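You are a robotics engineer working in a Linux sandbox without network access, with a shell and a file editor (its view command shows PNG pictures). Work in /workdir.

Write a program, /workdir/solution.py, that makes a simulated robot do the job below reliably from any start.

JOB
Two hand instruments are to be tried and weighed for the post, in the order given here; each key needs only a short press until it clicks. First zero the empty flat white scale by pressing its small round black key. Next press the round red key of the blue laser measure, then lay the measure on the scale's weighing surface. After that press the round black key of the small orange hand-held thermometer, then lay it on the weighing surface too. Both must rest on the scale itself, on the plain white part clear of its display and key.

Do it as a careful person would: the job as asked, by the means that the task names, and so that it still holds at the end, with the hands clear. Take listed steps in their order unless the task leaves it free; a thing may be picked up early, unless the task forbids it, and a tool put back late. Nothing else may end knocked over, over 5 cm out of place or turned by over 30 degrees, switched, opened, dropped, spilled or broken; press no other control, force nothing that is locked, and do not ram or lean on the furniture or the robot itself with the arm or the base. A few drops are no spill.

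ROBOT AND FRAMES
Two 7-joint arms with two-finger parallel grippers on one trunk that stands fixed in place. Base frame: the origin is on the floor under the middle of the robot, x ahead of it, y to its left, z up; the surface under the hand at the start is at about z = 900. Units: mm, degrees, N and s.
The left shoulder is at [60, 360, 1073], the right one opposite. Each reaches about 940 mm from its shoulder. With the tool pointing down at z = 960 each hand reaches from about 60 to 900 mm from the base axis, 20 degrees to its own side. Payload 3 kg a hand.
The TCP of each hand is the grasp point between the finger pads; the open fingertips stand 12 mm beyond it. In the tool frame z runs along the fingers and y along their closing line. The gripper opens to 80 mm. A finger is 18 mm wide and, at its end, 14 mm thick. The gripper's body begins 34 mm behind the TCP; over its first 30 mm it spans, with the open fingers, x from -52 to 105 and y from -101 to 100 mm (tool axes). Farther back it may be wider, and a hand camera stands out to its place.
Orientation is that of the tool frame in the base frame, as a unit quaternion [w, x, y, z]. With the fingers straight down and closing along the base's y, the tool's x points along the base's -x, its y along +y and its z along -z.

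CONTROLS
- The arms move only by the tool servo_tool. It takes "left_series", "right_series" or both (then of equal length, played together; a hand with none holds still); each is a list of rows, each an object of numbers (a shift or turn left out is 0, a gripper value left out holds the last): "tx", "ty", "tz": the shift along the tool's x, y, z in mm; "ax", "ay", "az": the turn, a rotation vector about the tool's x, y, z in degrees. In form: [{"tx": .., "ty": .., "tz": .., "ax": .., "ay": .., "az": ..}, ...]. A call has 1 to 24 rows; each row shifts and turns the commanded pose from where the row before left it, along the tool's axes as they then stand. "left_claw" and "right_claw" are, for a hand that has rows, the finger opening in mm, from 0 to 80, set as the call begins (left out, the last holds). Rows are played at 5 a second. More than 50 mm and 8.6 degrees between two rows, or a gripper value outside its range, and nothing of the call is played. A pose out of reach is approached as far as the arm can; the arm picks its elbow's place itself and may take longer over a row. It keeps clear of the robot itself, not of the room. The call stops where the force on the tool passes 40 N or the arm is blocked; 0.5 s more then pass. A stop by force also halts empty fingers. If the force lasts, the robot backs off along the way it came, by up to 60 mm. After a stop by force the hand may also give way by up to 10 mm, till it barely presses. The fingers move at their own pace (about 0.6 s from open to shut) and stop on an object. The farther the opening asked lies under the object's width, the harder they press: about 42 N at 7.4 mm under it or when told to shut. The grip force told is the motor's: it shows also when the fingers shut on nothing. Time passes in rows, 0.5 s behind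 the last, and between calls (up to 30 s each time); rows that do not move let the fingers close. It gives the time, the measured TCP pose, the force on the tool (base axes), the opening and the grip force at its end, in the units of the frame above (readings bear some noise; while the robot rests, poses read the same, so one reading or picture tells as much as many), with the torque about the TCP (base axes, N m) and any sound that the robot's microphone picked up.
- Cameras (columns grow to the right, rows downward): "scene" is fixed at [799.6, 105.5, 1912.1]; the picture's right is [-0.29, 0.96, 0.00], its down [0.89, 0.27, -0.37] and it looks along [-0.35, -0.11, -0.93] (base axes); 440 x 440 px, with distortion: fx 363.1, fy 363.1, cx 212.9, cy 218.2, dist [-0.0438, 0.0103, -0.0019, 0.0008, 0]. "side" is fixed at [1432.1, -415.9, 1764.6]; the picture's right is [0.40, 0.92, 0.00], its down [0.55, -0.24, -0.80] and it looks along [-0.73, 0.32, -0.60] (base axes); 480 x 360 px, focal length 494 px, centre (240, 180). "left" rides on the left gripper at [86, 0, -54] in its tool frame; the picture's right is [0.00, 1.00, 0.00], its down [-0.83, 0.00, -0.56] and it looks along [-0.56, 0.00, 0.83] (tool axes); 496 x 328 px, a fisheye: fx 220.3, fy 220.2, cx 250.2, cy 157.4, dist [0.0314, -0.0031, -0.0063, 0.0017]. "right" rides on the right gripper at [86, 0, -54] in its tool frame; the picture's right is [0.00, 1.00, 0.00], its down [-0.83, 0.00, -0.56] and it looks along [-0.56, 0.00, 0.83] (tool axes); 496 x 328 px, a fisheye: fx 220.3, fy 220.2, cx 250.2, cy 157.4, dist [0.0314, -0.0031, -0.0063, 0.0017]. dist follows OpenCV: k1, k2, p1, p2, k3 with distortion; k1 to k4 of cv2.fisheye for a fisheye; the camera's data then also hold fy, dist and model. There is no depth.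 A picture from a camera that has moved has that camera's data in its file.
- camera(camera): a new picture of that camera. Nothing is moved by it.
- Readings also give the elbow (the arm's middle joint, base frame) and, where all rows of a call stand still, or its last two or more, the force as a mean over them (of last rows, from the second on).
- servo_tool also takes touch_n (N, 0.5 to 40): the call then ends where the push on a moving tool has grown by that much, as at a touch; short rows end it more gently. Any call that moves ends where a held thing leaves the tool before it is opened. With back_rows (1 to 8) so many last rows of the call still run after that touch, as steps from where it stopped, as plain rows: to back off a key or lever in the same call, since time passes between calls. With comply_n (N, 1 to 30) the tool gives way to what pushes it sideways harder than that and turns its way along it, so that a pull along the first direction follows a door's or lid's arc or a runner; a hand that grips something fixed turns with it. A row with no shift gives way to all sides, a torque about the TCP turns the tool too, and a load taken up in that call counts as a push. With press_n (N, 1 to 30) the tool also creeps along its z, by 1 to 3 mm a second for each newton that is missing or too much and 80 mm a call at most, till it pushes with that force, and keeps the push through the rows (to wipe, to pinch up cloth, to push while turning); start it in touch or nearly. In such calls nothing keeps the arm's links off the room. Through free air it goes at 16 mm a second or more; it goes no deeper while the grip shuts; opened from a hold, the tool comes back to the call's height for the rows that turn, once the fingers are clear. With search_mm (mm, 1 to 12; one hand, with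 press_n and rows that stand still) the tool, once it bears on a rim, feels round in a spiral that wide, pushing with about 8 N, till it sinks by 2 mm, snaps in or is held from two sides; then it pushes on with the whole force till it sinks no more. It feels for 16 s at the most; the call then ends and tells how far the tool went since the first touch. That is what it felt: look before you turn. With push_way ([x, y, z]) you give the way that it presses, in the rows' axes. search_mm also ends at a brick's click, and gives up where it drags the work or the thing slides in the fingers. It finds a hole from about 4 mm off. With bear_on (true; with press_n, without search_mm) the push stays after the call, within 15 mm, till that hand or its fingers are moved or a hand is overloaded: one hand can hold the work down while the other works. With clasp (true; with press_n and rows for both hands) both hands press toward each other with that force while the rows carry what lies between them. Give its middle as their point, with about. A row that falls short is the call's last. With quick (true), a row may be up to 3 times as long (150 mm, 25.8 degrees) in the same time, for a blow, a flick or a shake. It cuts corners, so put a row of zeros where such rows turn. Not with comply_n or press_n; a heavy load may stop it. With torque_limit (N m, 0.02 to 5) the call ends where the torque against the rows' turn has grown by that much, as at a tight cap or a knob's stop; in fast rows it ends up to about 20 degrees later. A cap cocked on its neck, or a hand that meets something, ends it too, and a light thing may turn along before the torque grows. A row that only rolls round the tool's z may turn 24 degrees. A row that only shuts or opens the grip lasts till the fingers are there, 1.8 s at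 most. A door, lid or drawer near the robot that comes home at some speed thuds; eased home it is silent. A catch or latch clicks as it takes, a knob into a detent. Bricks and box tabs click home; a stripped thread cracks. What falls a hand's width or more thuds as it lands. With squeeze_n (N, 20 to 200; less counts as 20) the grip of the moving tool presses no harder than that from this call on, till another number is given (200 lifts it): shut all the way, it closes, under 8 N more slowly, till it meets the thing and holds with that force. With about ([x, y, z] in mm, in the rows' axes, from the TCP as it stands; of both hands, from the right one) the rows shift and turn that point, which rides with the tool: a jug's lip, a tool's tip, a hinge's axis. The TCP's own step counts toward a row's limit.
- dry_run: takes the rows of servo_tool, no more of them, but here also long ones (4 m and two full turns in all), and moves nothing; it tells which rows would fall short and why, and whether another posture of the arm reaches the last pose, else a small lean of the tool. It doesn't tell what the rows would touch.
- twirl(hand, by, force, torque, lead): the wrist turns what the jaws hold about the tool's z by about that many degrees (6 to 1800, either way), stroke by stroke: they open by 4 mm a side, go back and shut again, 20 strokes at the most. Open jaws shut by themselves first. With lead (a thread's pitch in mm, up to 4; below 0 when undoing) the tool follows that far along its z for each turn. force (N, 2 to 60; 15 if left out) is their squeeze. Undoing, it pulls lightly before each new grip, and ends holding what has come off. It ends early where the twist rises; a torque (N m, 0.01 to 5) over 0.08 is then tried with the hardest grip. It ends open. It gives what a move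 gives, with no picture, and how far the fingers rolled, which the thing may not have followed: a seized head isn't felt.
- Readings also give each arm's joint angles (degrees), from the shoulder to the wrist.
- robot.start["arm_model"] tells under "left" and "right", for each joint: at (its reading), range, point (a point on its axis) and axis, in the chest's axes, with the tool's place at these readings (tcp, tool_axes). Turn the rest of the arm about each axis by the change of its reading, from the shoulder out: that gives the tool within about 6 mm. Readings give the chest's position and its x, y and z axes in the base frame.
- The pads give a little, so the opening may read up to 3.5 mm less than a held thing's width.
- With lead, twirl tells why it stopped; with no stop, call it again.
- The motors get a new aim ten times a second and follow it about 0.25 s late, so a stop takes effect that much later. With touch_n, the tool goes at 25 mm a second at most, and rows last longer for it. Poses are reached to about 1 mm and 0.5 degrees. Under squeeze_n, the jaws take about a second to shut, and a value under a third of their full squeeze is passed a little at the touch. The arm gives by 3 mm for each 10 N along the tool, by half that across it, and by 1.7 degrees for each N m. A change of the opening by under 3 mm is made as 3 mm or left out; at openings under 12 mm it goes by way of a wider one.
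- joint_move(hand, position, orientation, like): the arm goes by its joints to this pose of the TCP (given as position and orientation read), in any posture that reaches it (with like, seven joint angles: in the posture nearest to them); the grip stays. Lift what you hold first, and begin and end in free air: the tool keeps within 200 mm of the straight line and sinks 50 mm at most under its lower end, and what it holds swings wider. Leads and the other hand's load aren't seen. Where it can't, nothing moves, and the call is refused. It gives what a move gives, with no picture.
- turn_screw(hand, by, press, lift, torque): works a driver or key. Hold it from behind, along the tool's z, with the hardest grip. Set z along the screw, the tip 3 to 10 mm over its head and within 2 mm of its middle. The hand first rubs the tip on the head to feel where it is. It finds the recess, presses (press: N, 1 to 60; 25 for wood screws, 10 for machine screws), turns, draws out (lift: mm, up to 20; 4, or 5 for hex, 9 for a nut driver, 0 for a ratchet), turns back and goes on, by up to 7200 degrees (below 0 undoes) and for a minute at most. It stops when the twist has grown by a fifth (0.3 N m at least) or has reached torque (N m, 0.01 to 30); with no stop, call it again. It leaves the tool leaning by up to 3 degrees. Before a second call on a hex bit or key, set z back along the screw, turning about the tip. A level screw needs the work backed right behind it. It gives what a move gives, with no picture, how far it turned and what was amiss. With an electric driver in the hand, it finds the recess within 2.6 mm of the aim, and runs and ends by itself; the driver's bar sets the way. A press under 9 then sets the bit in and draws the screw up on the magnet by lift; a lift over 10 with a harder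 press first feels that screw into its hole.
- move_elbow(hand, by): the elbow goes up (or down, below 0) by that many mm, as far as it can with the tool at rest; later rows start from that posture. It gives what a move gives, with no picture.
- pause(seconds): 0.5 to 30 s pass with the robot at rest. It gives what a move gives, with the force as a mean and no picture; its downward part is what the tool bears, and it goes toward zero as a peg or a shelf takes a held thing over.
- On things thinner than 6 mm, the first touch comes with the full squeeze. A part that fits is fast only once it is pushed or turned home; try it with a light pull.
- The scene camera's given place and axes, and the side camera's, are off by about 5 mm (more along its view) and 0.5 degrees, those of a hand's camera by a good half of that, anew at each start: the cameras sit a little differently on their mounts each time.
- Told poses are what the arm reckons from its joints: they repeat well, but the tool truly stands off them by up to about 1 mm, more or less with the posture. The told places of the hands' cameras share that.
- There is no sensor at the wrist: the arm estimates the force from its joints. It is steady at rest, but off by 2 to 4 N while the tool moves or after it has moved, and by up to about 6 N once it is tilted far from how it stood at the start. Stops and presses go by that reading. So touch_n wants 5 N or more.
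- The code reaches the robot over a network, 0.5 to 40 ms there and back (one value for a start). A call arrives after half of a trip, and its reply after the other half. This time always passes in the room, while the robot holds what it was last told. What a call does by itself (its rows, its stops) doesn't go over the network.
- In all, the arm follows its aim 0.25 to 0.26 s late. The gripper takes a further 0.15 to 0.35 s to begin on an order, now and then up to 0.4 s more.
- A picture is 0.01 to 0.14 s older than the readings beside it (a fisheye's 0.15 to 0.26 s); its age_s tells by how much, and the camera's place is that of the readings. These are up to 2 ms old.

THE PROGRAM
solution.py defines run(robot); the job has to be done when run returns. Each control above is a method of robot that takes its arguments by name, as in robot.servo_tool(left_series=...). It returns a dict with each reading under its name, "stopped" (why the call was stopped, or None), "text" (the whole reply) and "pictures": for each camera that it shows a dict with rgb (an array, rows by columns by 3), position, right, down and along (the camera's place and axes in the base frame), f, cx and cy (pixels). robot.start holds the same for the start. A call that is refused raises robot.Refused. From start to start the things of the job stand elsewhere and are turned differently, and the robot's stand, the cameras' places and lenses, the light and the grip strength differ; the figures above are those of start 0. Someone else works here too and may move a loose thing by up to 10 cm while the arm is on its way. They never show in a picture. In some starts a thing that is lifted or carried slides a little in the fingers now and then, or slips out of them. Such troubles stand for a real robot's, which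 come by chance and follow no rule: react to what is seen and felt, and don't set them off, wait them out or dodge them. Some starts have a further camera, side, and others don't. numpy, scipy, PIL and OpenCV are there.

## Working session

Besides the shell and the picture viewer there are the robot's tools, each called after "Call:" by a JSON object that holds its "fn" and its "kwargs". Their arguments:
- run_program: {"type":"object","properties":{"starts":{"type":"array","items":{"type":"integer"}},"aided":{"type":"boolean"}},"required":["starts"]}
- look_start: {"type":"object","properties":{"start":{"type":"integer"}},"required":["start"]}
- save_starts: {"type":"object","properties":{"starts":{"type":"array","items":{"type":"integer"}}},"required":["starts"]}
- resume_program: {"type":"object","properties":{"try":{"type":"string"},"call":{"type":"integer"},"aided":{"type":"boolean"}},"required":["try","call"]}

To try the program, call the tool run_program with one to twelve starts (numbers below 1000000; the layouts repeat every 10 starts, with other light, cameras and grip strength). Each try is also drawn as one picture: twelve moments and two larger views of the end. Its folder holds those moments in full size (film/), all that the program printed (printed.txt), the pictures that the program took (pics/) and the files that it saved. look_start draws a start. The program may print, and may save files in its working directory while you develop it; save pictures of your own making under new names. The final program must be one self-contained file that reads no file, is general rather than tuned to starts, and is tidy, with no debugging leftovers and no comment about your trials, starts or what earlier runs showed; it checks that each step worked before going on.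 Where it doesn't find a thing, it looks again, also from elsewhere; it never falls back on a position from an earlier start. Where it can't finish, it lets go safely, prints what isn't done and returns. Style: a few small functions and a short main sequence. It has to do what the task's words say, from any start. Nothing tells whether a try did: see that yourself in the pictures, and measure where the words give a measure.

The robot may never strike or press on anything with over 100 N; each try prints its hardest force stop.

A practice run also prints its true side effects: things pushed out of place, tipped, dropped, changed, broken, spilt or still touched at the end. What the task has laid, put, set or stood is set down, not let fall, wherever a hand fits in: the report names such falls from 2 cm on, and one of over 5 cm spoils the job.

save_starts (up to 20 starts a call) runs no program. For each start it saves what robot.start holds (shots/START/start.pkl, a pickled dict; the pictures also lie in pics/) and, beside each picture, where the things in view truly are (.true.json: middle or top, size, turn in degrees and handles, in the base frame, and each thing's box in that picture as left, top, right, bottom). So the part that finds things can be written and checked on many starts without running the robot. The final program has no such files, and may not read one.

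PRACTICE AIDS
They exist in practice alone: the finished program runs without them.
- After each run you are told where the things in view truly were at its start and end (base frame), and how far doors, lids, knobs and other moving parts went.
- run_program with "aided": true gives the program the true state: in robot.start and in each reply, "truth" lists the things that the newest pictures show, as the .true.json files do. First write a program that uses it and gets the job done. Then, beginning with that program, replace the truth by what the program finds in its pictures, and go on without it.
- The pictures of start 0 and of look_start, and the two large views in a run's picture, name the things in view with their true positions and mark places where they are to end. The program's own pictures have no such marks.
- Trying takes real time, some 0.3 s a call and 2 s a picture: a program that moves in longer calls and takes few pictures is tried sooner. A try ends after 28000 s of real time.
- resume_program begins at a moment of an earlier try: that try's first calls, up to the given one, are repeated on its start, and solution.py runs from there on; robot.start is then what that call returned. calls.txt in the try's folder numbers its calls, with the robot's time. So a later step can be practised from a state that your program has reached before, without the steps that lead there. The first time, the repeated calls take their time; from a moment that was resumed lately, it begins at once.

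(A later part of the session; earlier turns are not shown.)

View /workdir/v/scene_a.png

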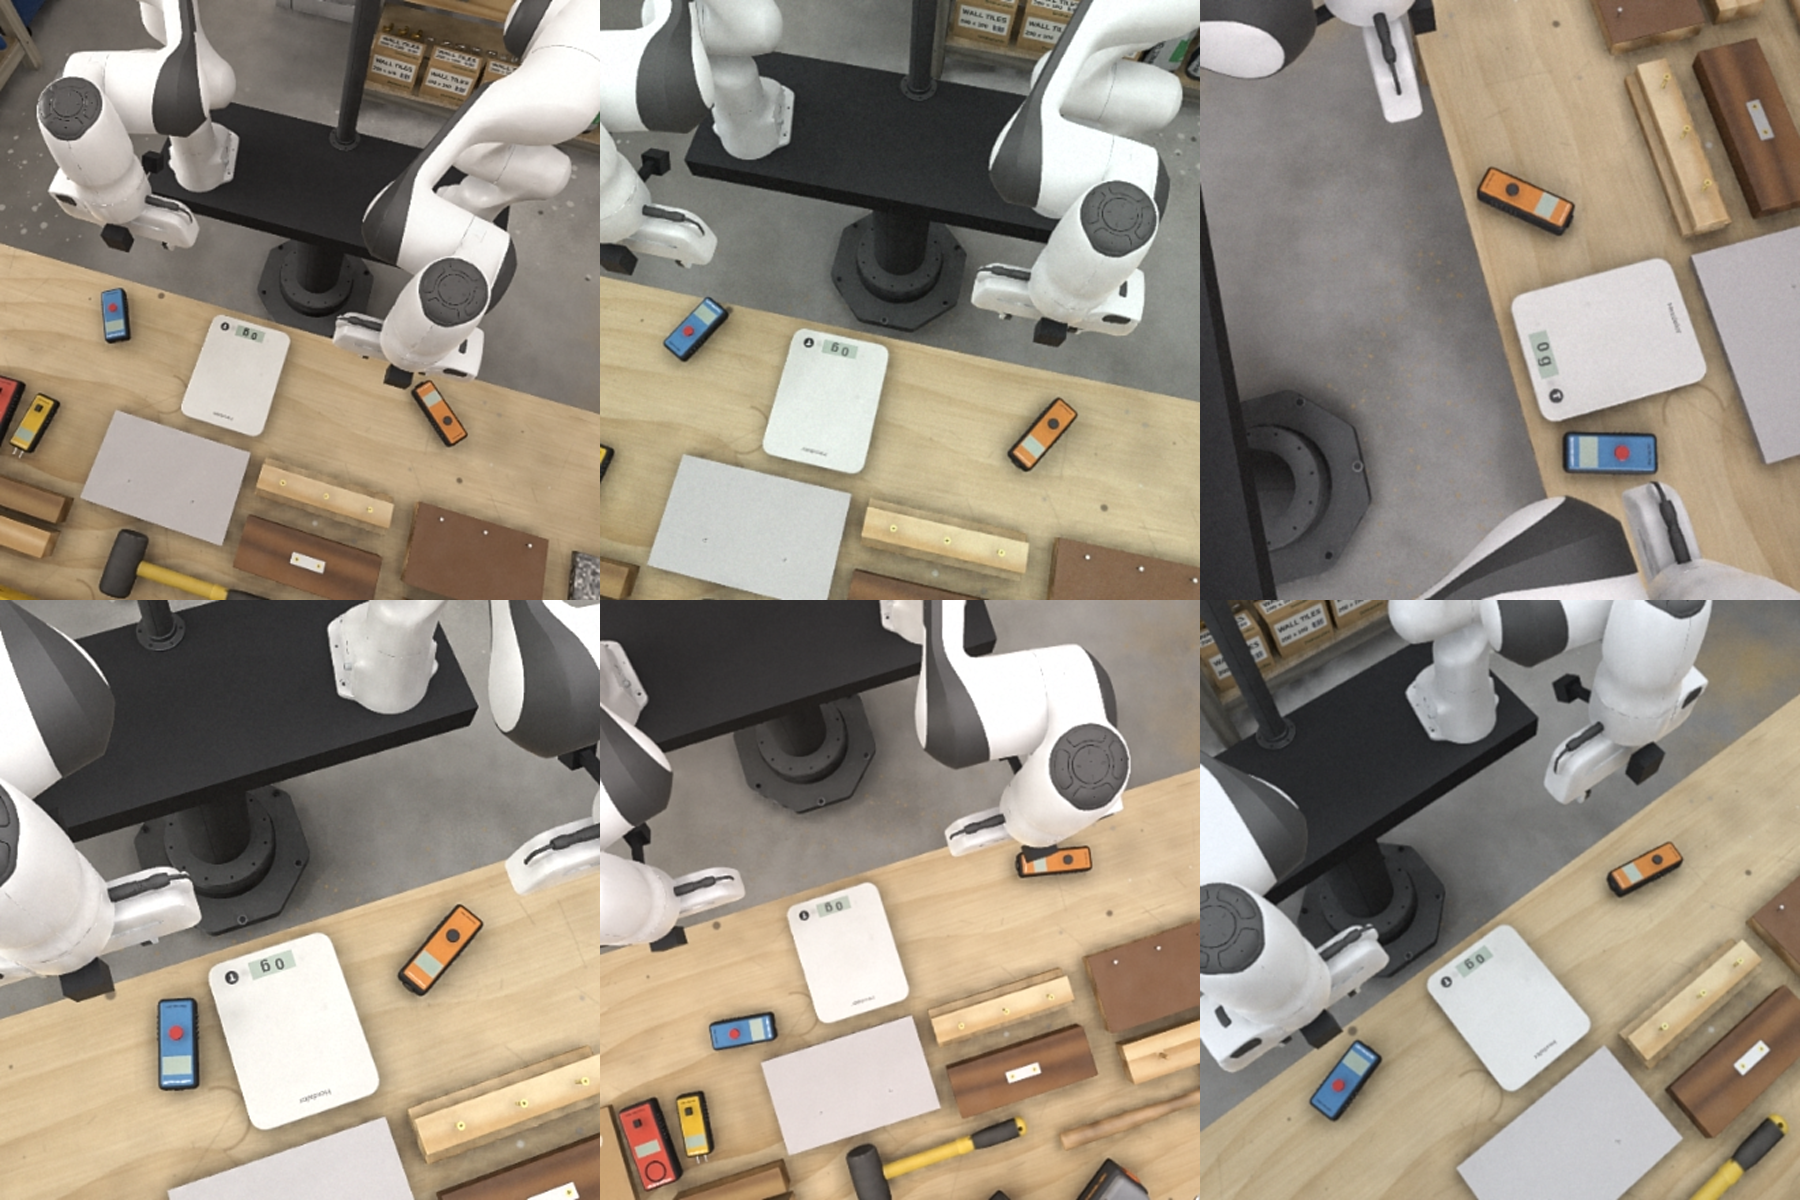

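View /workdir/v/scene_b.png

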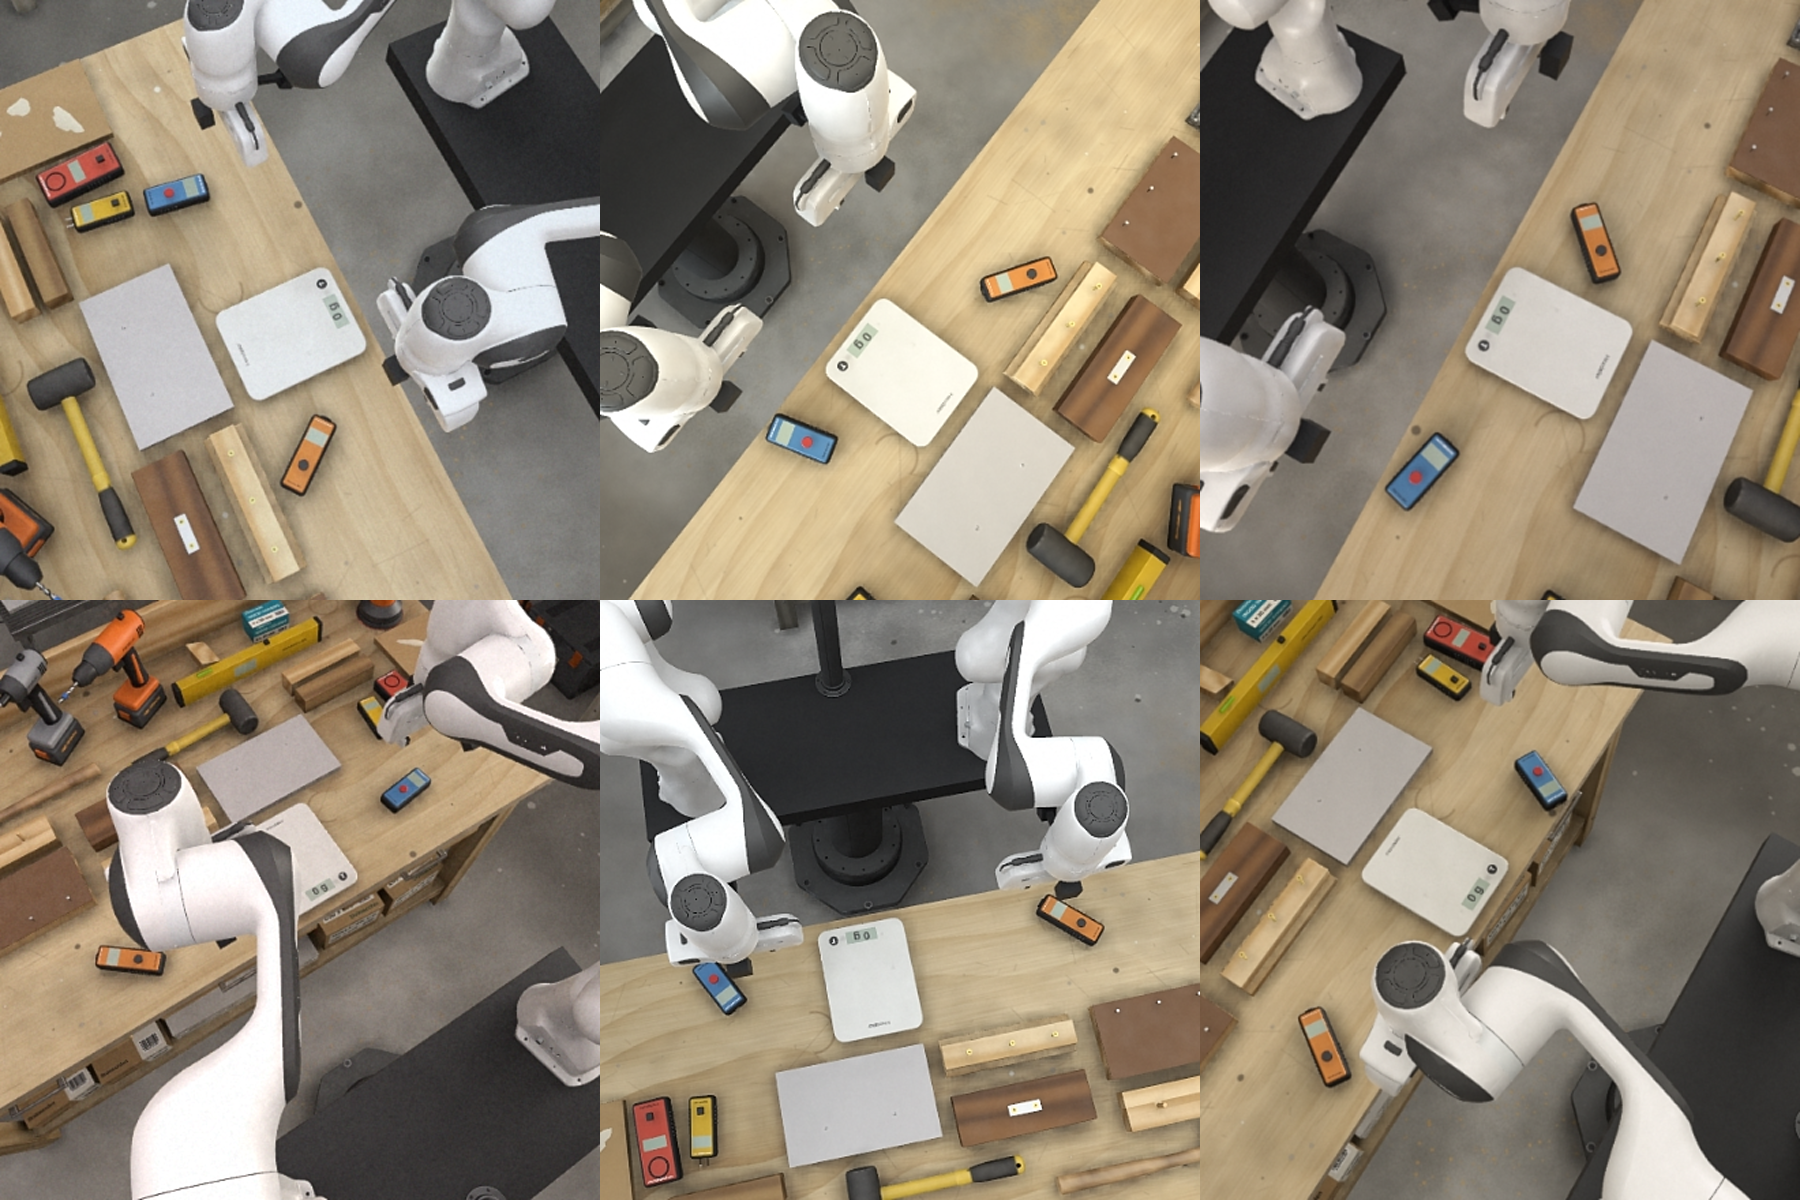

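```bash
cd /workdir; cat > mont2.py <<'E'
import pickle, json, glob, numpy as np, cv2
def get(i): return pickle.load(open(f'shots/{i}/start.pkl','rb'))
rows=[]
for a in range(0,8,2):
    rows.append(np.hstack([get(i)['pictures'][c]['rgb'][:,:,::-1] for i in (a,a+1) for c in ('right','left')]))
cv2.imwrite('v/hands_a.png',np.vstack(rows))
E
python3 mont2.py
```

```text
(no output)
```

View /workdir/v/hands_a.png

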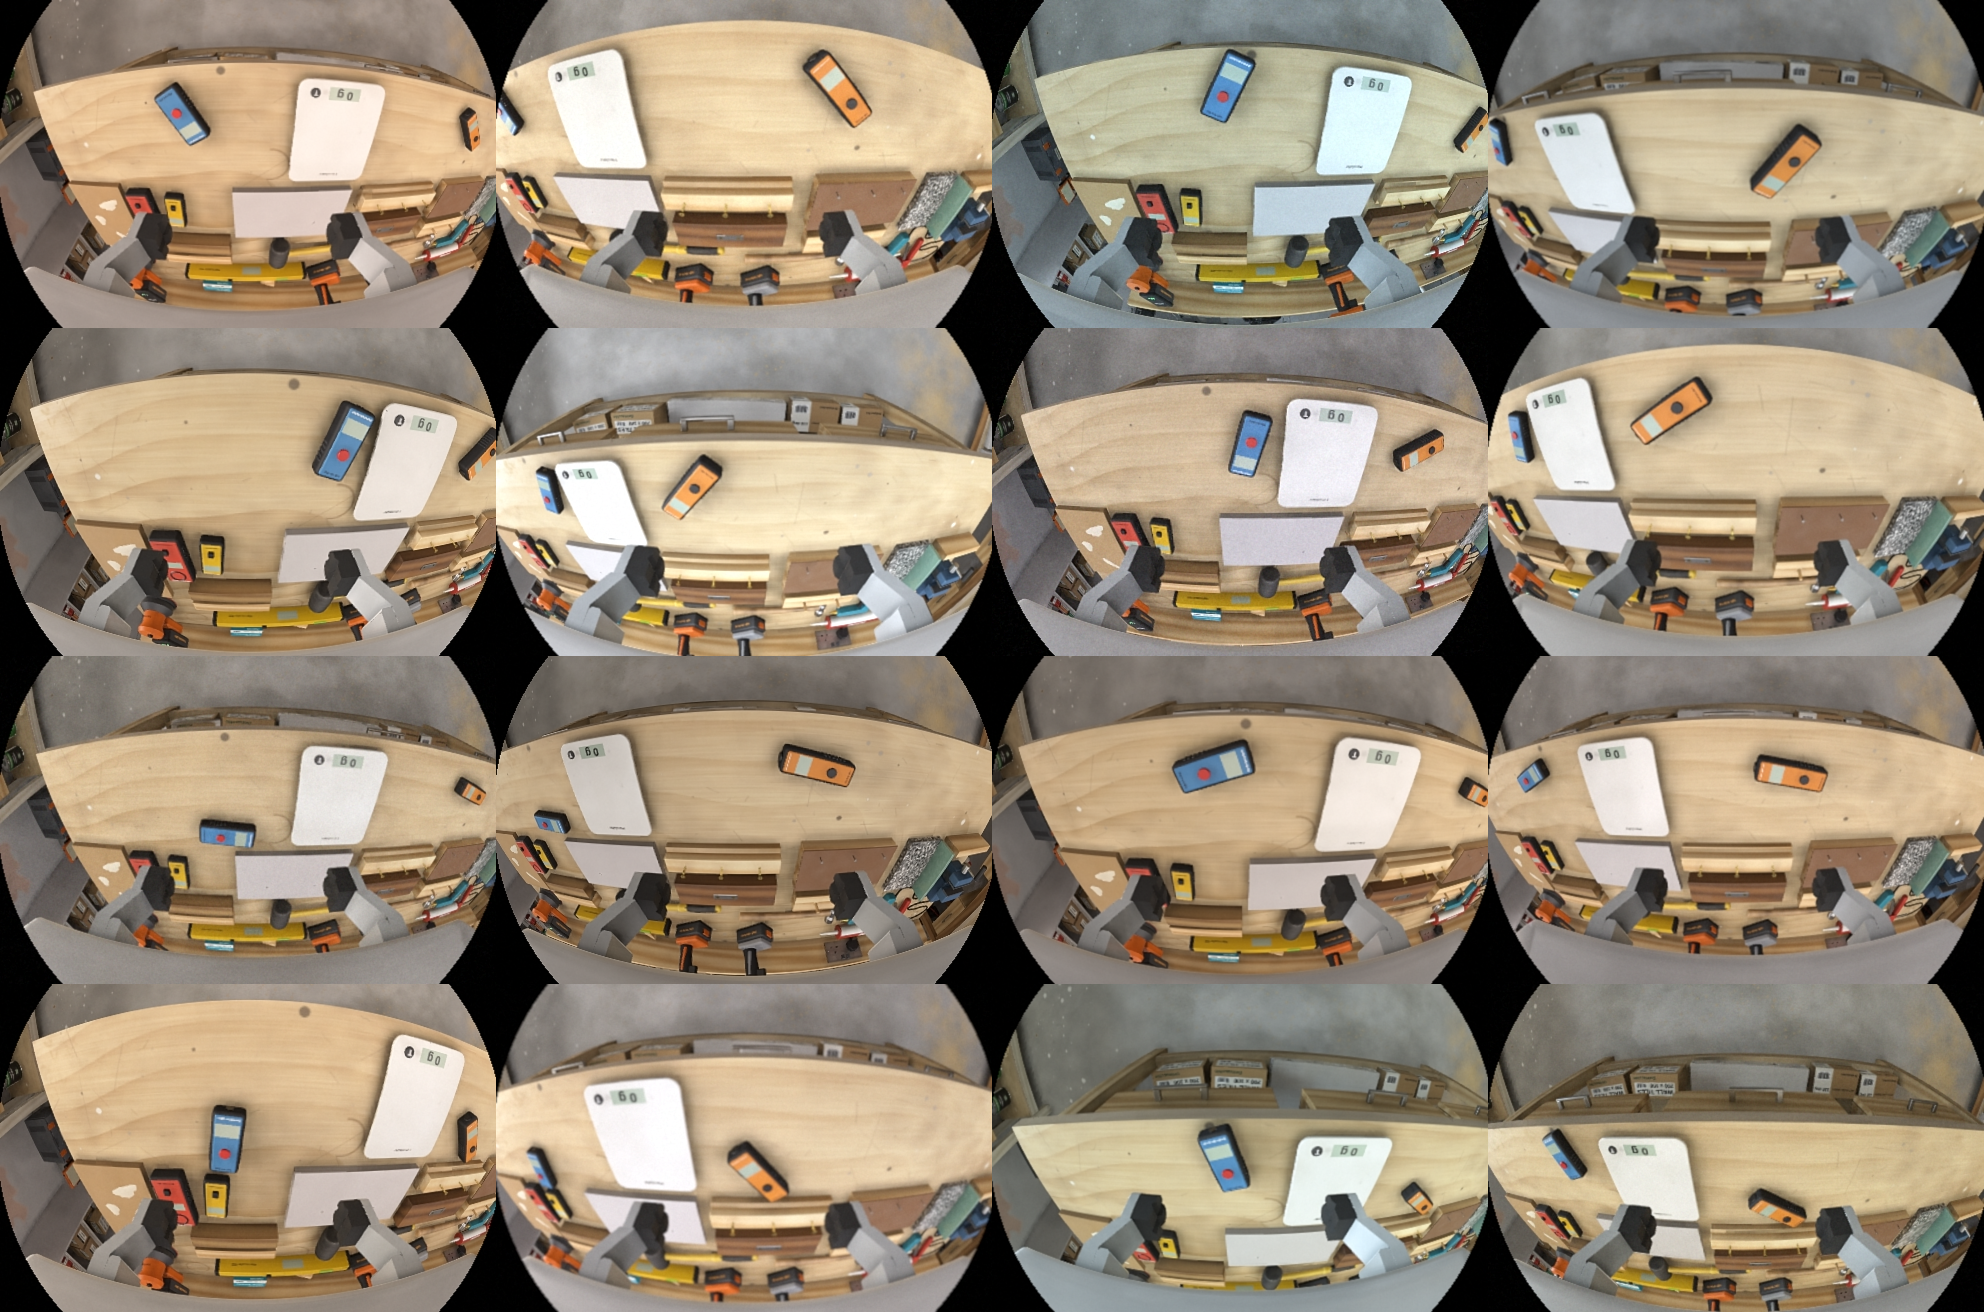

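```bash
cd /workdir; python3 - <<'E'
import json,glob
seen={}
for f in sorted(glob.glob('shots/*/pics/*.true.json')):
    for t in json.load(open(f))['things']:
        seen.setdefault(t['name'],(f,t))
for n,(f,t) in seen.items(): print(f,t)
E
python3 - <<'E'
import pickle, numpy as np, cv2
def get(i): return pickle.load(open(f'/workdir/shots/{i}/start.pkl','rb'))
ims=[get(i)['pictures']['side']['rgb'][:,:,::-1] for i in (2,8,12,13)]
ims=[cv2.resize(i,None,fx=2,fy=2,interpolation=cv2.INTER_CUBIC) for i in ims]
cv2.imwrite('/workdir/v/side.png',np.vstack([np.hstack(ims[:2]),np.hstack(ims[2:])]))
E
```

```text
shots/0/pics/000_left.true.json {'name': 'grout scale tare button', 'centre': [524.0, -105.0, 919.0], 'handles': [[524.0, -105.0, 921.0]], 'moves': 'slides', 'axis': [0.0, 0.0, -1.0], 'now': -0.0, 'shut_open': [0.0, 2.0], 'box': [57, 70, 68, 83]}
shots/0/pics/000_left.true.json {'name': 'laser measure key', 'centre': [556.0, -342.0, 932.0], 'handles': [[556.0, -342.0, 934.0]], 'moves': 'slides', 'axis': [0.0, 0.0, -1.0], 'now': -0.0, 'shut_open': [0.0, 3.0], 'box': [0, 106, 6, 117]}
shots/0/pics/000_left.true.json {'name': 'laser measure', 'centre': [567.0, -336.0, 914.0], 'size': [50.0, 115.0, 29.0], 'yaw': -61.0, 'tilt': 0, 'foot_top_z': [900.0, 929.0], 'box': [-6, 75, 35, 139]}
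shots/0/pics/000_left.true.json {'name': 'grout scale pan', 'top': [628.0, -50.0, 918.0], 'size': [146.0, 140.0], 'yaw': -90.0}
shots/0/pics/000_left.true.json {'name': 'thermometer key', 'centre': [587.0, 372.0, 936.0], 'handles': [[587.0, 372.0, 938.0]], 'moves': 'slides', 'axis': [0.0, 0.0, -1.0], 'now': -0.0, 'shut_open': [0.0, 3.0], 'box': [350, 97, 362, 110]}
shots/0/pics/000_left.true.json {'name': 'infrared thermometer', 'centre': [573.0, 358.0, 916.0], 'size': [45.0, 130.0, 33.0], 'yaw': 137.0, 'tilt': 0, 'foot_top_z': [900.0, 933.0], 'box': [305, 47, 377, 129]}
shots/0/pics/000_left.true.json {'name': 'fixing batten', 'centre': [785.0, 180.0, 920.0], 'size': [250.0, 70.0, 40.0], 'yaw': -90.0, 'tilt': 0, 'foot_top_z': [900.0, 940.0], 'box': [164, 176, 299, 211]}
shots/0/pics/000_left.true.json {'name': 'grout scale', 'centre': [610.0, -50.0, 909.0], 'size': [170.0, 220.0, 18.0], 'yaw': -90.0, 'tilt': 0, 'foot_top_z': [900.0, 918.0], 'box': [44, 42, 159, 169]}
shots/0/pics/000_left.true.json {'name': 'old cabinet rail', 'centre': [900.0, 180.0, 919.0], 'size': [250.0, 90.0, 38.0], 'yaw': -90.0, 'tilt': 0, 'foot_top_z': [900.0, 938.0], 'box': [176, 210, 292, 247]}
shots/0/pics/000_left.true.json {'name': 'pinned back panel', 'centre': [815.0, 470.0, 916.0], 'size': [240.0, 140.0, 33.0], 'yaw': -90.0, 'tilt': 0, 'foot_top_z': [900.0, 933.0], 'box': [307, 171, 422, 231]}
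shots/0/pics/000_left.true.json {'name': 'moisture meter switch', 'centre': [792.0, -397.0, 932.0], 'handles': [[792.0, -397.0, 932.0]], 'moves': 'slides', 'axis': [0.99, -0.1, 0.0], 'now': 0.0, 'shut_open': [0.0, 12.0], 'box': [29, 186, 34, 193]}
shots/1/pics/000_left.true.json {'name': 'first batten screw', 'centre': [835.0, 310.0, 956.0], 'moves': 'slides', 'axis': [0.0, 0.0, -1.0], 'now': 0.0, 'shut_open': [0.0, 29.0]}
shots/1/pics/000_left.true.json {'name': 'second batten screw', 'centre': [835.0, 230.0, 956.0], 'moves': 'slides', 'axis': [0.0, 0.0, -1.0], 'now': 0.0, 'shut_open': [0.0, 29.0]}
shots/1/pics/000_left.true.json {'name': 'pipe detector switch', 'centre': [835.0, -438.0, 938.0], 'handles': [[835.0, -438.0, 938.0]], 'moves': 'slides', 'axis': [1.0, 0.05, 0.0], 'now': 0.0, 'shut_open': [0.0, 12.0], 'box': [17, 211, 22, 217]}
shots/1/pics/000_left.true.json {'name': 'moisture meter', 'centre': [877.0, -351.0, 913.0], 'size': [48.0, 124.0, 27.0], 'yaw': -96.0, 'tilt': 0, 'foot_top_z': [900.0, 927.0], 'box': [29, 204, 57, 237]}
shots/10/pics/000_left.true.json {'name': 'third batten screw', 'centre': [785.0, 100.0, 956.0], 'moves': 'slides', 'axis': [0.0, 0.0, -1.0], 'now': 0.0, 'shut_open': [0.0, 29.0]}
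shots/10/pics/000_left.true.json {'name': 'marked side panel', 'centre': [835.0, -115.0, 909.0], 'size': [280.0, 170.0, 18.0], 'yaw': -90.0, 'tilt': 0, 'foot_top_z': [900.0, 918.0], 'box': [46, 180, 144, 239]}
shots/11/pics/000_left.true.json {'name': 'pipe detector', 'centre': [880.0, -435.0, 916.0], 'size': [66.0, 150.0, 33.0], 'yaw': -87.0, 'tilt': 0, 'foot_top_z': [900.0, 933.0], 'box': [33, 198, 69, 236]}
shots/19/pics/000_left.true.json {'name': 'second dowel', 'centre': [945.0, 420.0, 948.0], 'moves': 'slides', 'axis': [0.0, 0.0, -1.0], 'now': 0.0, 'shut_open': [0.0, 16.0]}
shots/3/pics/000_left.true.json {'name': 'first old screw', 'centre': [900.0, 250.0, 930.0], 'moves': 'slides', 'axis': [0.0, 0.0, -1.0], 'now': 18.6, 'shut_open': [0.0, 19.0]}
shots/3/pics/000_left.true.json {'name': 'second old screw', 'centre': [900.0, 210.0, 930.0], 'moves': 'slides', 'axis': [0.0, 0.0, -1.0], 'now': 18.6, 'shut_open': [0.0, 19.0]}
```

View /workdir/v/side.png

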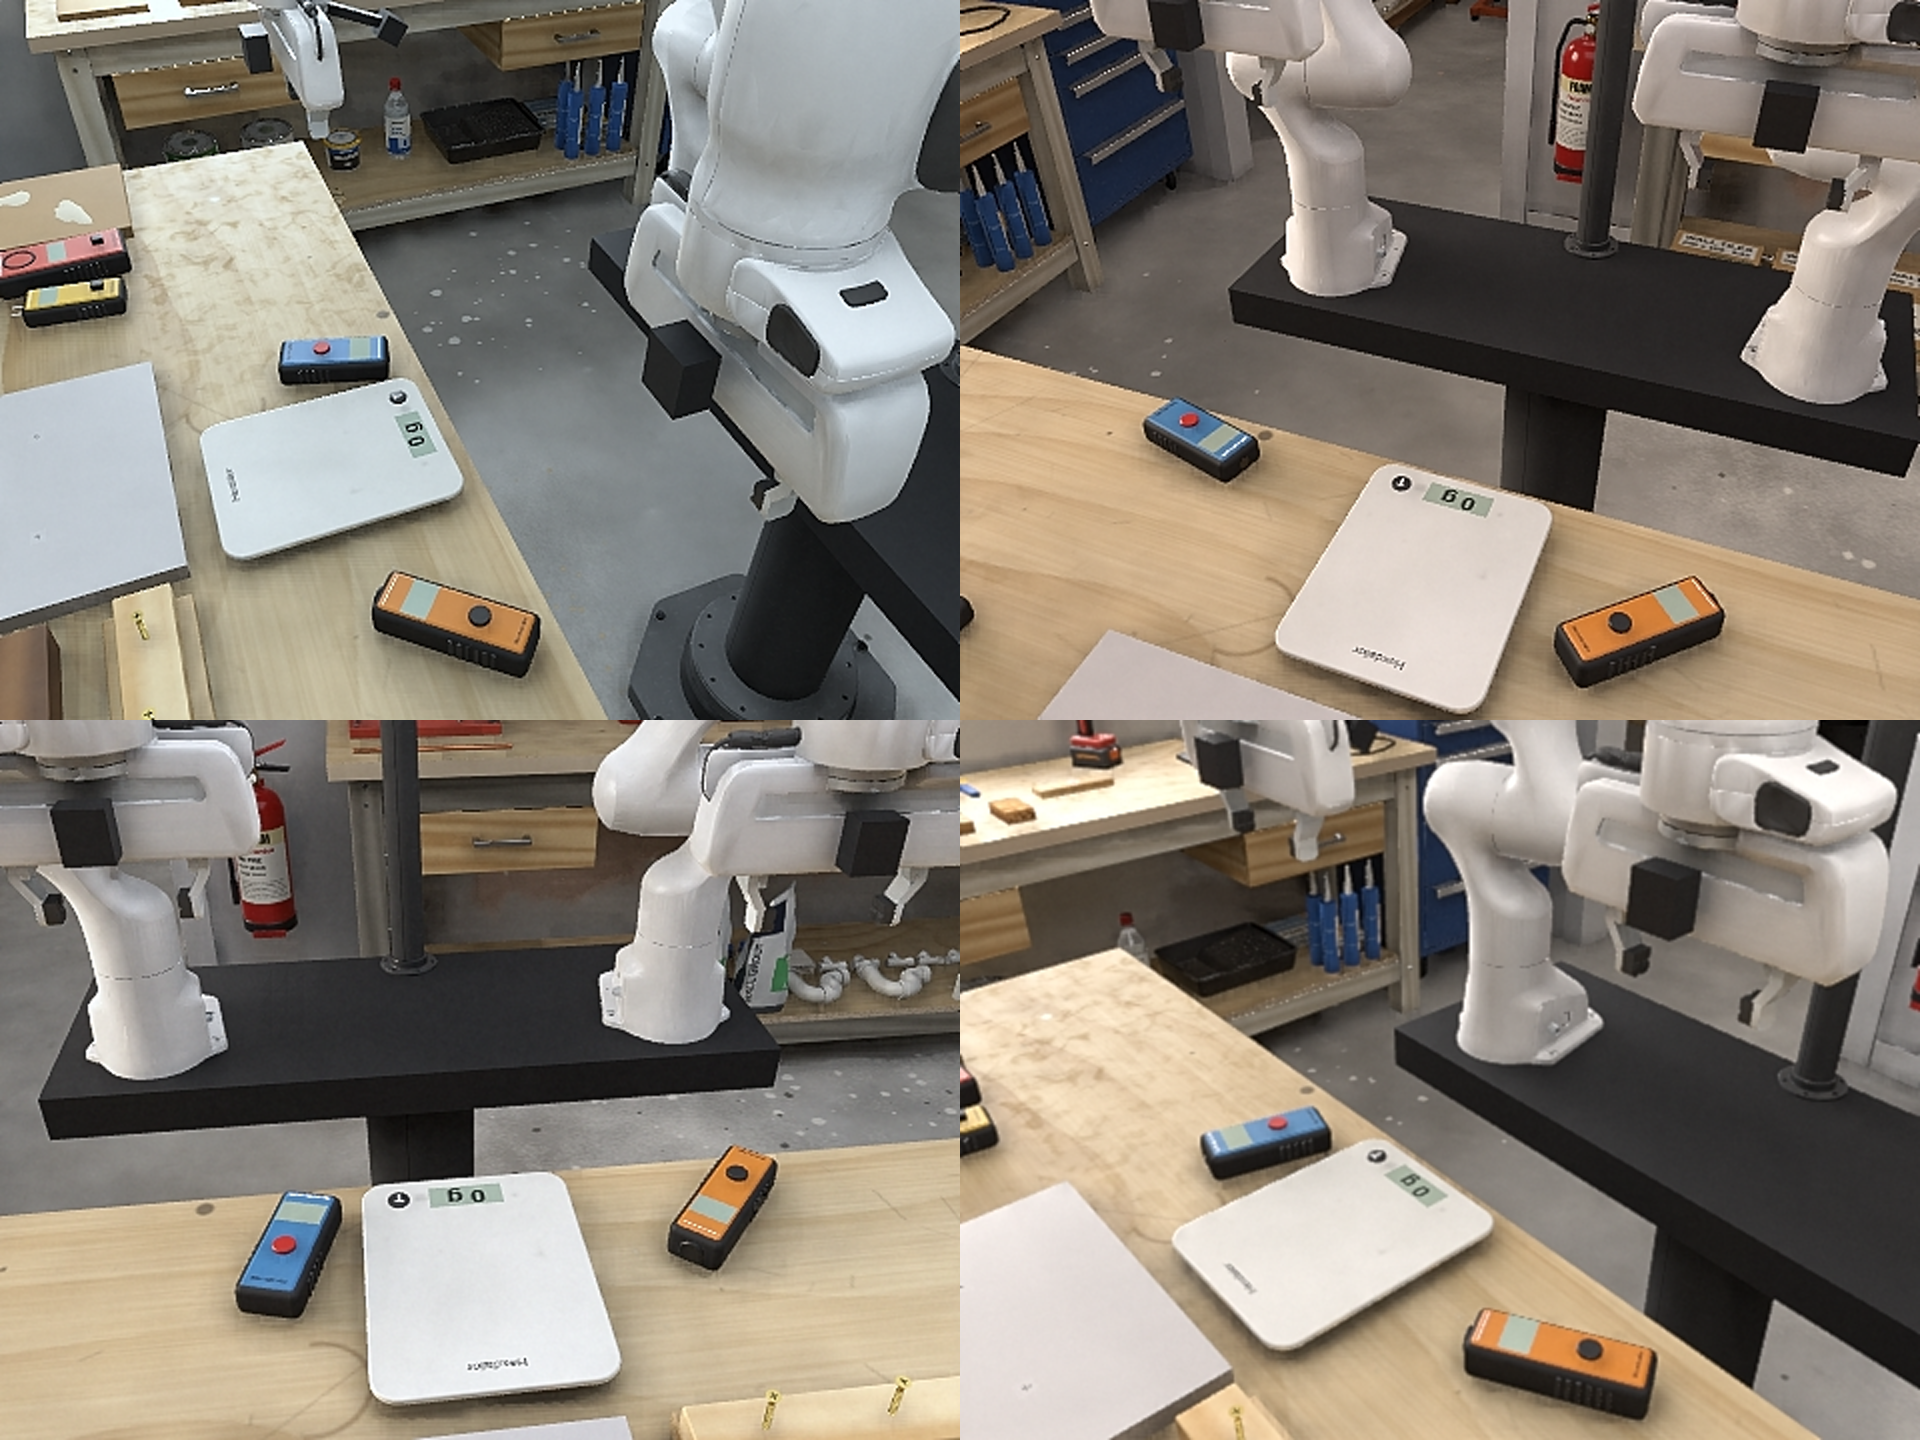

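```bash
cd /workdir; cat > solution.py <<'E'
import numpy as np, pickle
from scipy.spatial.transform import Rotation as Rot

def down(yaw):
    return Rot.from_euler('z', yaw, degrees=True) * Rot.from_quat([0,1,0,0])

class Bot:
    def __init__(s, robot):
        s.r=robot; s.last=robot.start; s.truth={}; s.log=[]; s.note(robot.start)
    def note(s, rep, tag=''):
        s.last={**s.last, **rep}
        t=rep.get('truth')
        if t:
            for x in (t['things'] if isinstance(t,dict) and 'things' in t else t): s.truth[x['name']]=x
        print('==',tag, list(rep.get('pictures',{})), rep['text'].replace('\n',' | ')[:900])
        return rep
    def pose(s,h):
        w,x,y,z=s.last[h+'_orientation']
        return np.array(s.last[h+'_position']), Rot.from_quat([x,y,z,w])
    def move(s,h,p,R,step=45,claw=None,extra=(),tag='',**kw):
        p0,R0=s.pose(h); p=np.array(p,float)
        rv=(R0.inv()*R).as_rotvec(degrees=True)
        n=int(max(1,np.ceil(np.linalg.norm(p-p0)/step),np.ceil(np.linalg.norm(rv)/8)))
        rows=[]
        for i in range(n):
            Ri=R0*Rot.from_rotvec(rv*i/n,degrees=True)
            rows.append(dict(zip(('tx','ty','tz','ax','ay','az'),map(float,[*Ri.inv().apply((p-p0)/n),*(rv/n)]))))
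        rows+=list(extra)
        a={h+'_series':rows,**kw}
        if claw is not None: a[h+'_claw']=claw
        return s.note(s.r.servo_tool(**a),tag)
    def look(s,h,tag):
        rep=s.note(s.r.camera(camera=h),'look '+tag)
        s.log.append((tag,h,rep['pictures'][h],dict(s.truth),s.pose(h)))

def press(b,h,name,yaw):
    k=np.array(b.truth[name]['handles'][0]); R=down(yaw)
    b.move(h,k+[0,0,130],R,claw=0,tag='above'); b.look(h,name+' 130')
    k=np.array(b.truth[name]['handles'][0])
    b.move(h,k+[0,0,60],R,tag='hover'); b.look(h,name+' 60')
    k=np.array(b.truth[name]['handles'][0])
    b.move(h,k+[0,0,20],R,tag='near'); b.look(h,name+' 20')
    b.move(h,k+[0,0,2],R,step=1.2,touch_n=8,back_rows=2,extra=[{'tz':-10},{'tz':-10}],tag='press')
    b.look(h,name+' after')

def carry(b,h,name,side,width):
    t=b.truth[name]; c=np.array(t['centre']); yaw=(t['yaw']-90+90)%180-90; R=down(yaw); top=t['foot_top_z'][1]
    b.move(h,[c[0],c[1],top+60],R,claw=width+18,tag='pregrip'); b.look(h,name+' pregrip')
    b.move(h,[c[0],c[1],top+18],R,tag='pregrip2')
    b.move(h,[c[0],c[1],918],R,step=4,touch_n=8,tag='down'); b.look(h,name+' around')
    b.move(h,[c[0],c[1],918],R,claw=0,extra=[{}]*4,tag='grip'); b.look(h,name+' gripped')
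    b.move(h,[c[0],c[1],950],R,step=10,tag='lift'); b.look(h,name+' lifted')
    pan=np.array(b.truth['grout scale pan']['top'])+[0,side*42,0]
    b.move(h,[pan[0],pan[1],950],down(0),step=20,tag='carry'); b.look(h,name+' over')
    b.move(h,[pan[0],pan[1],930],down(0),step=1.5,touch_n=6,tag='lower'); b.look(h,name+' down')
    p,R=b.pose(h)
    b.move(h,p,R,claw=width+10,extra=[{}]*4,tag='open')
    b.move(h,p+[0,0,60],R,step=15,tag='up'); b.look(h,name+' left')
    b.move(h,p+[0,0,160],R,tag='up'); b.look(h,name+' left high')
    b.move(h,[550,side*280,1150],R,tag='away')

def run(robot):
    print(robot.start['truth'])
    b=Bot(robot)
    press(b,'right','grout scale tare button',0)
    p,R=b.pose('right'); b.move('right',p+[0,0,80],R)
    press(b,'right','laser measure key',(b.truth['laser measure']['yaw'])%180-90)
    carry(b,'right','laser measure',-1,50)
    press(b,'left','thermometer key',(b.truth['infrared thermometer']['yaw'])%180-90)
    carry(b,'left','infrared thermometer',1,45)
    pickle.dump([(a,h,p,t,(q[0],q[1].as_matrix())) for a,h,p,t,q in b.log],open('log.pkl','wb'))
E
```

```text
(no output)
```

Call:
{"fn": "run_program", "kwargs": {"starts": [0], "aided": true}}

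```text
start 0: the program ran to its end; ended at 66 s after 63 calls; force stops 0; side effects: none; picture: runs/002_start0/film.png
truly, at the start (base frame, mm): grout scale tare button middle [524.0, -105.0, 919.0], slid to -0.0 (shut 0.0, open 2.0); laser measure key middle [556.0, -342.0, 932.0], slid to -0.0 (shut 0.0, open 3.0); laser measure middle [567.0, -336.0, 914.0], turned -61.0 degrees; grout scale pan top [628.0, -50.0, 918.0], turned -90.0 degrees; thermometer key middle [587.0, 372.0, 936.0], slid to -0.0 (shut 0.0, open 3.0); infrared thermometer middle [573.0, 358.0, 916.0], turned 137.0 degrees; fixing batten middle [785.0, 180.0, 920.0], turned -90.0 degrees; grout scale middle [610.0, -50.0, 909.0], turned -90.0 degrees; old cabinet rail middle [900.0, 180.0, 919.0], turned -90.0 degrees; pinned back panel middle [815.0, 470.0, 916.0], turned -90.0 degrees; moisture meter switch middle [792.0, -397.0, 932.0], slid to 0.0 (shut 0.0, open 12.0)
truly, at the end (base frame, mm): grout scale tare button middle [524.0, -105.0, 919.0], slid to -0.0 (shut 0.0, open 2.0); laser measure key middle [616.0, -92.0, 950.0], slid to -0.0 (shut 0.0, open 3.0); laser measure middle [628.0, -93.0, 932.0], turned -90.0 degrees; grout scale pan top [628.0, -50.0, 918.0], turned -90.0 degrees; thermometer key middle [648.0, -9.0, 954.0], slid to -0.0 (shut 0.0, open 3.0); infrared thermometer middle [628.0, -8.0, 934.0], turned 89.0 degrees; first batten screw middle [785.0, 260.0, 956.0], slid to 0.0 (shut 0.0, open 29.0); second batten screw middle [785.0, 180.0, 956.0], slid to 0.0 (shut 0.0, open 29.0); grout scale middle [610.0, -50.0, 909.0], turned -90.0 degrees; fixing batten middle [785.0, 180.0, 920.0], turned -90.0 degrees; moisture meter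 switch middle [792.0, -397.0, 932.0], slid to 0.0 (shut 0.0, open 12.0); third batten screw middle [785.0, 100.0, 956.0], slid to 0.0 (shut 0.0, open 29.0); second panel pin middle [765.0, 470.0, 941.0], slid to 0.0 (shut 0.0, open 16.0); moisture meter middle [827.0, -401.0, 913.0], turned -96.0 degrees; pipe detector switch middle [785.0, -488.0, 938.0], slid to 0.0 (shut 0.0, open 12.0); pinned back panel middle [815.0, 470.0, 916.0], turned -90.0 degrees
truly, parts that move: grout scale tare button slides from 0 (shut) to 2 (open) mm: -0 at the start, -0 to -0 on the way, -0 at the end; laser measure key slides from 0 (shut) to 3 (open) mm: -0 at the start, -0 to -0 on the way, -0 at the end; thermometer key slides from 0 (shut) to 3 (open) mm: -0 at the start, -0 to -0 on the way, -0 at the end; moisture meter switch slides from 0 (shut) to 12 (open) mm: 0 at the start, 0 to 0 on the way, 0 at the end; second batten screw slides from 0 (shut) to 29 (open) mm: 0 at the start, 0 to 0 on the way, 0 at the end; first batten screw slides from 0 (shut) to 29 (open) mm: 0 at the start, 0 to 0 on the way, 0 at the end; third batten screw slides from 0 (shut) to 29 (open) mm: 0 at the start, 0 to 0 on the way, 0 at the end; fitting bench right drawer slides from 0 (shut) to 310 (open) mm: 0 at the start, 0 to 0 on the way, 0 at the end
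996.6] | left_orientation: [-0.001, 0.003, 1.0, 0.0] | left_ft_force: [0.0, 1.5, 1.3] | left_moment: [-0.17, -0.11, 0.12] | left_opening: 55.2 | left_gripper_force: 0.1 | left_joint angles: [20.9, 27.0, 14.3, 92.9, -7.4, 61.1, 36.8] | left_elbow: [252.9, 264.9, 1318.1] | right_position: [550.9, -279.8, 1150.3] | right_orientation: [-0.003, 0.0, 1.0, -0.002] | right_ft_force: [-0.5, 0.1, 1.0] | right_moment: [0.17, -0.03, 0.07] | right_opening: 60.1 | right_gripper_force: 0.1 | right_joint angles: [9.4, -11.2, -0.1, 119.3, -0.2, 72.1, 9.4] | right_elbow: [79.9, -357.0, 1398.9] | left joints allow a turn about the tool's z of: [270.0, -90.0] | chest position: [0.2, 0.1, 1073.1] | chest axes: [[1.0, 0.0, -0.0001], [0.0, 1.0, 0.0], [0.0001, 0.0, 1.0]]
== look infrared thermometer left ['left'] taken
== up [] time_s: 64.0 | left_position: [628.6, -7.4, 1095.0] | left_orientation: [-0.001, 0.003, 1.0, 0.0] | left_ft_force: [2.0, 0.5, 0.4] | left_moment: [0.11, -0.19, -0.07] | left_opening: 55.2 | left_gripper_force: 0.2 | left_joint angles: [21.0, 23.2, 14.8, 84.0, -6.0, 73.6, 35.9] | left_elbow: [237.0, 270.0, 1331.9] | right_position: [551.0, -279.7, 1150.2] | right_orientation: [-0.003, 0.0, 1.0, -0.003] | right_ft_force: [0.1, 0.3, 1.1] | right_moment: [0.16, 0.1, -0.05] | right_opening: 60.1 | right_gripper_force: 0.1 | right_joint angles: [9.4, -11.2, -0.1, 119.3, -0.2, 72.1, 9.5] | right_elbow: [79.1, -356.9, 1399.1] | left joints allow a turn about the tool's z of: [260.0, -90.0] | chest position: [0.2, 0.1, 1073.1] | chest axes: [[1.0, 0.0, -0.0001], [0.0, 1.0, 0.0], [0.0001, 0.0, 1.0]]
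== look infrared thermometer left high ['left'] taken
== away [] time_s: 66.0 | left_position: [549.3, 280.2, 1148.7] | left_orientation: [0.0, 0.004, 1.0, -0.002] | left_ft_force: [1.0, -0.6, 0.4] | left_moment: [0.01, -0.23, -0.04] | left_opening: 55.2 | left_gripper_force: 0.1 | left_joint angles: [5.3, -11.6, 3.6, 120.0, 1.0, 71.6, 8.1] | left_elbow: [76.0, 352.8, 1399.0] | right_position: [551.1, -279.8, 1150.1] | right_orientation: [-0.003, 0.0, 1.0, -0.002] | right_ft_force: [-0.1, -0.5, 0.3] | right_moment: [0.13, 0.03, -0.08] | right_opening: 60.1 | right_gripper_force: 0.0 | right_joint angles: [9.4, -11.2, 0.0, 119.3, -0.2, 72.1, 9.5] | right_elbow: [80.1, -357.1, 1399.0] | left joints allow a turn about the tool's z of: [220.0, -110.0] | chest position: [0.3, -0.1, 1073.1] | chest axes: [[1.0, 0.0001, -0.0002], [-0.0001, 1.0, 0.0001], [0.0002, -0.0001, 1.0]]
```

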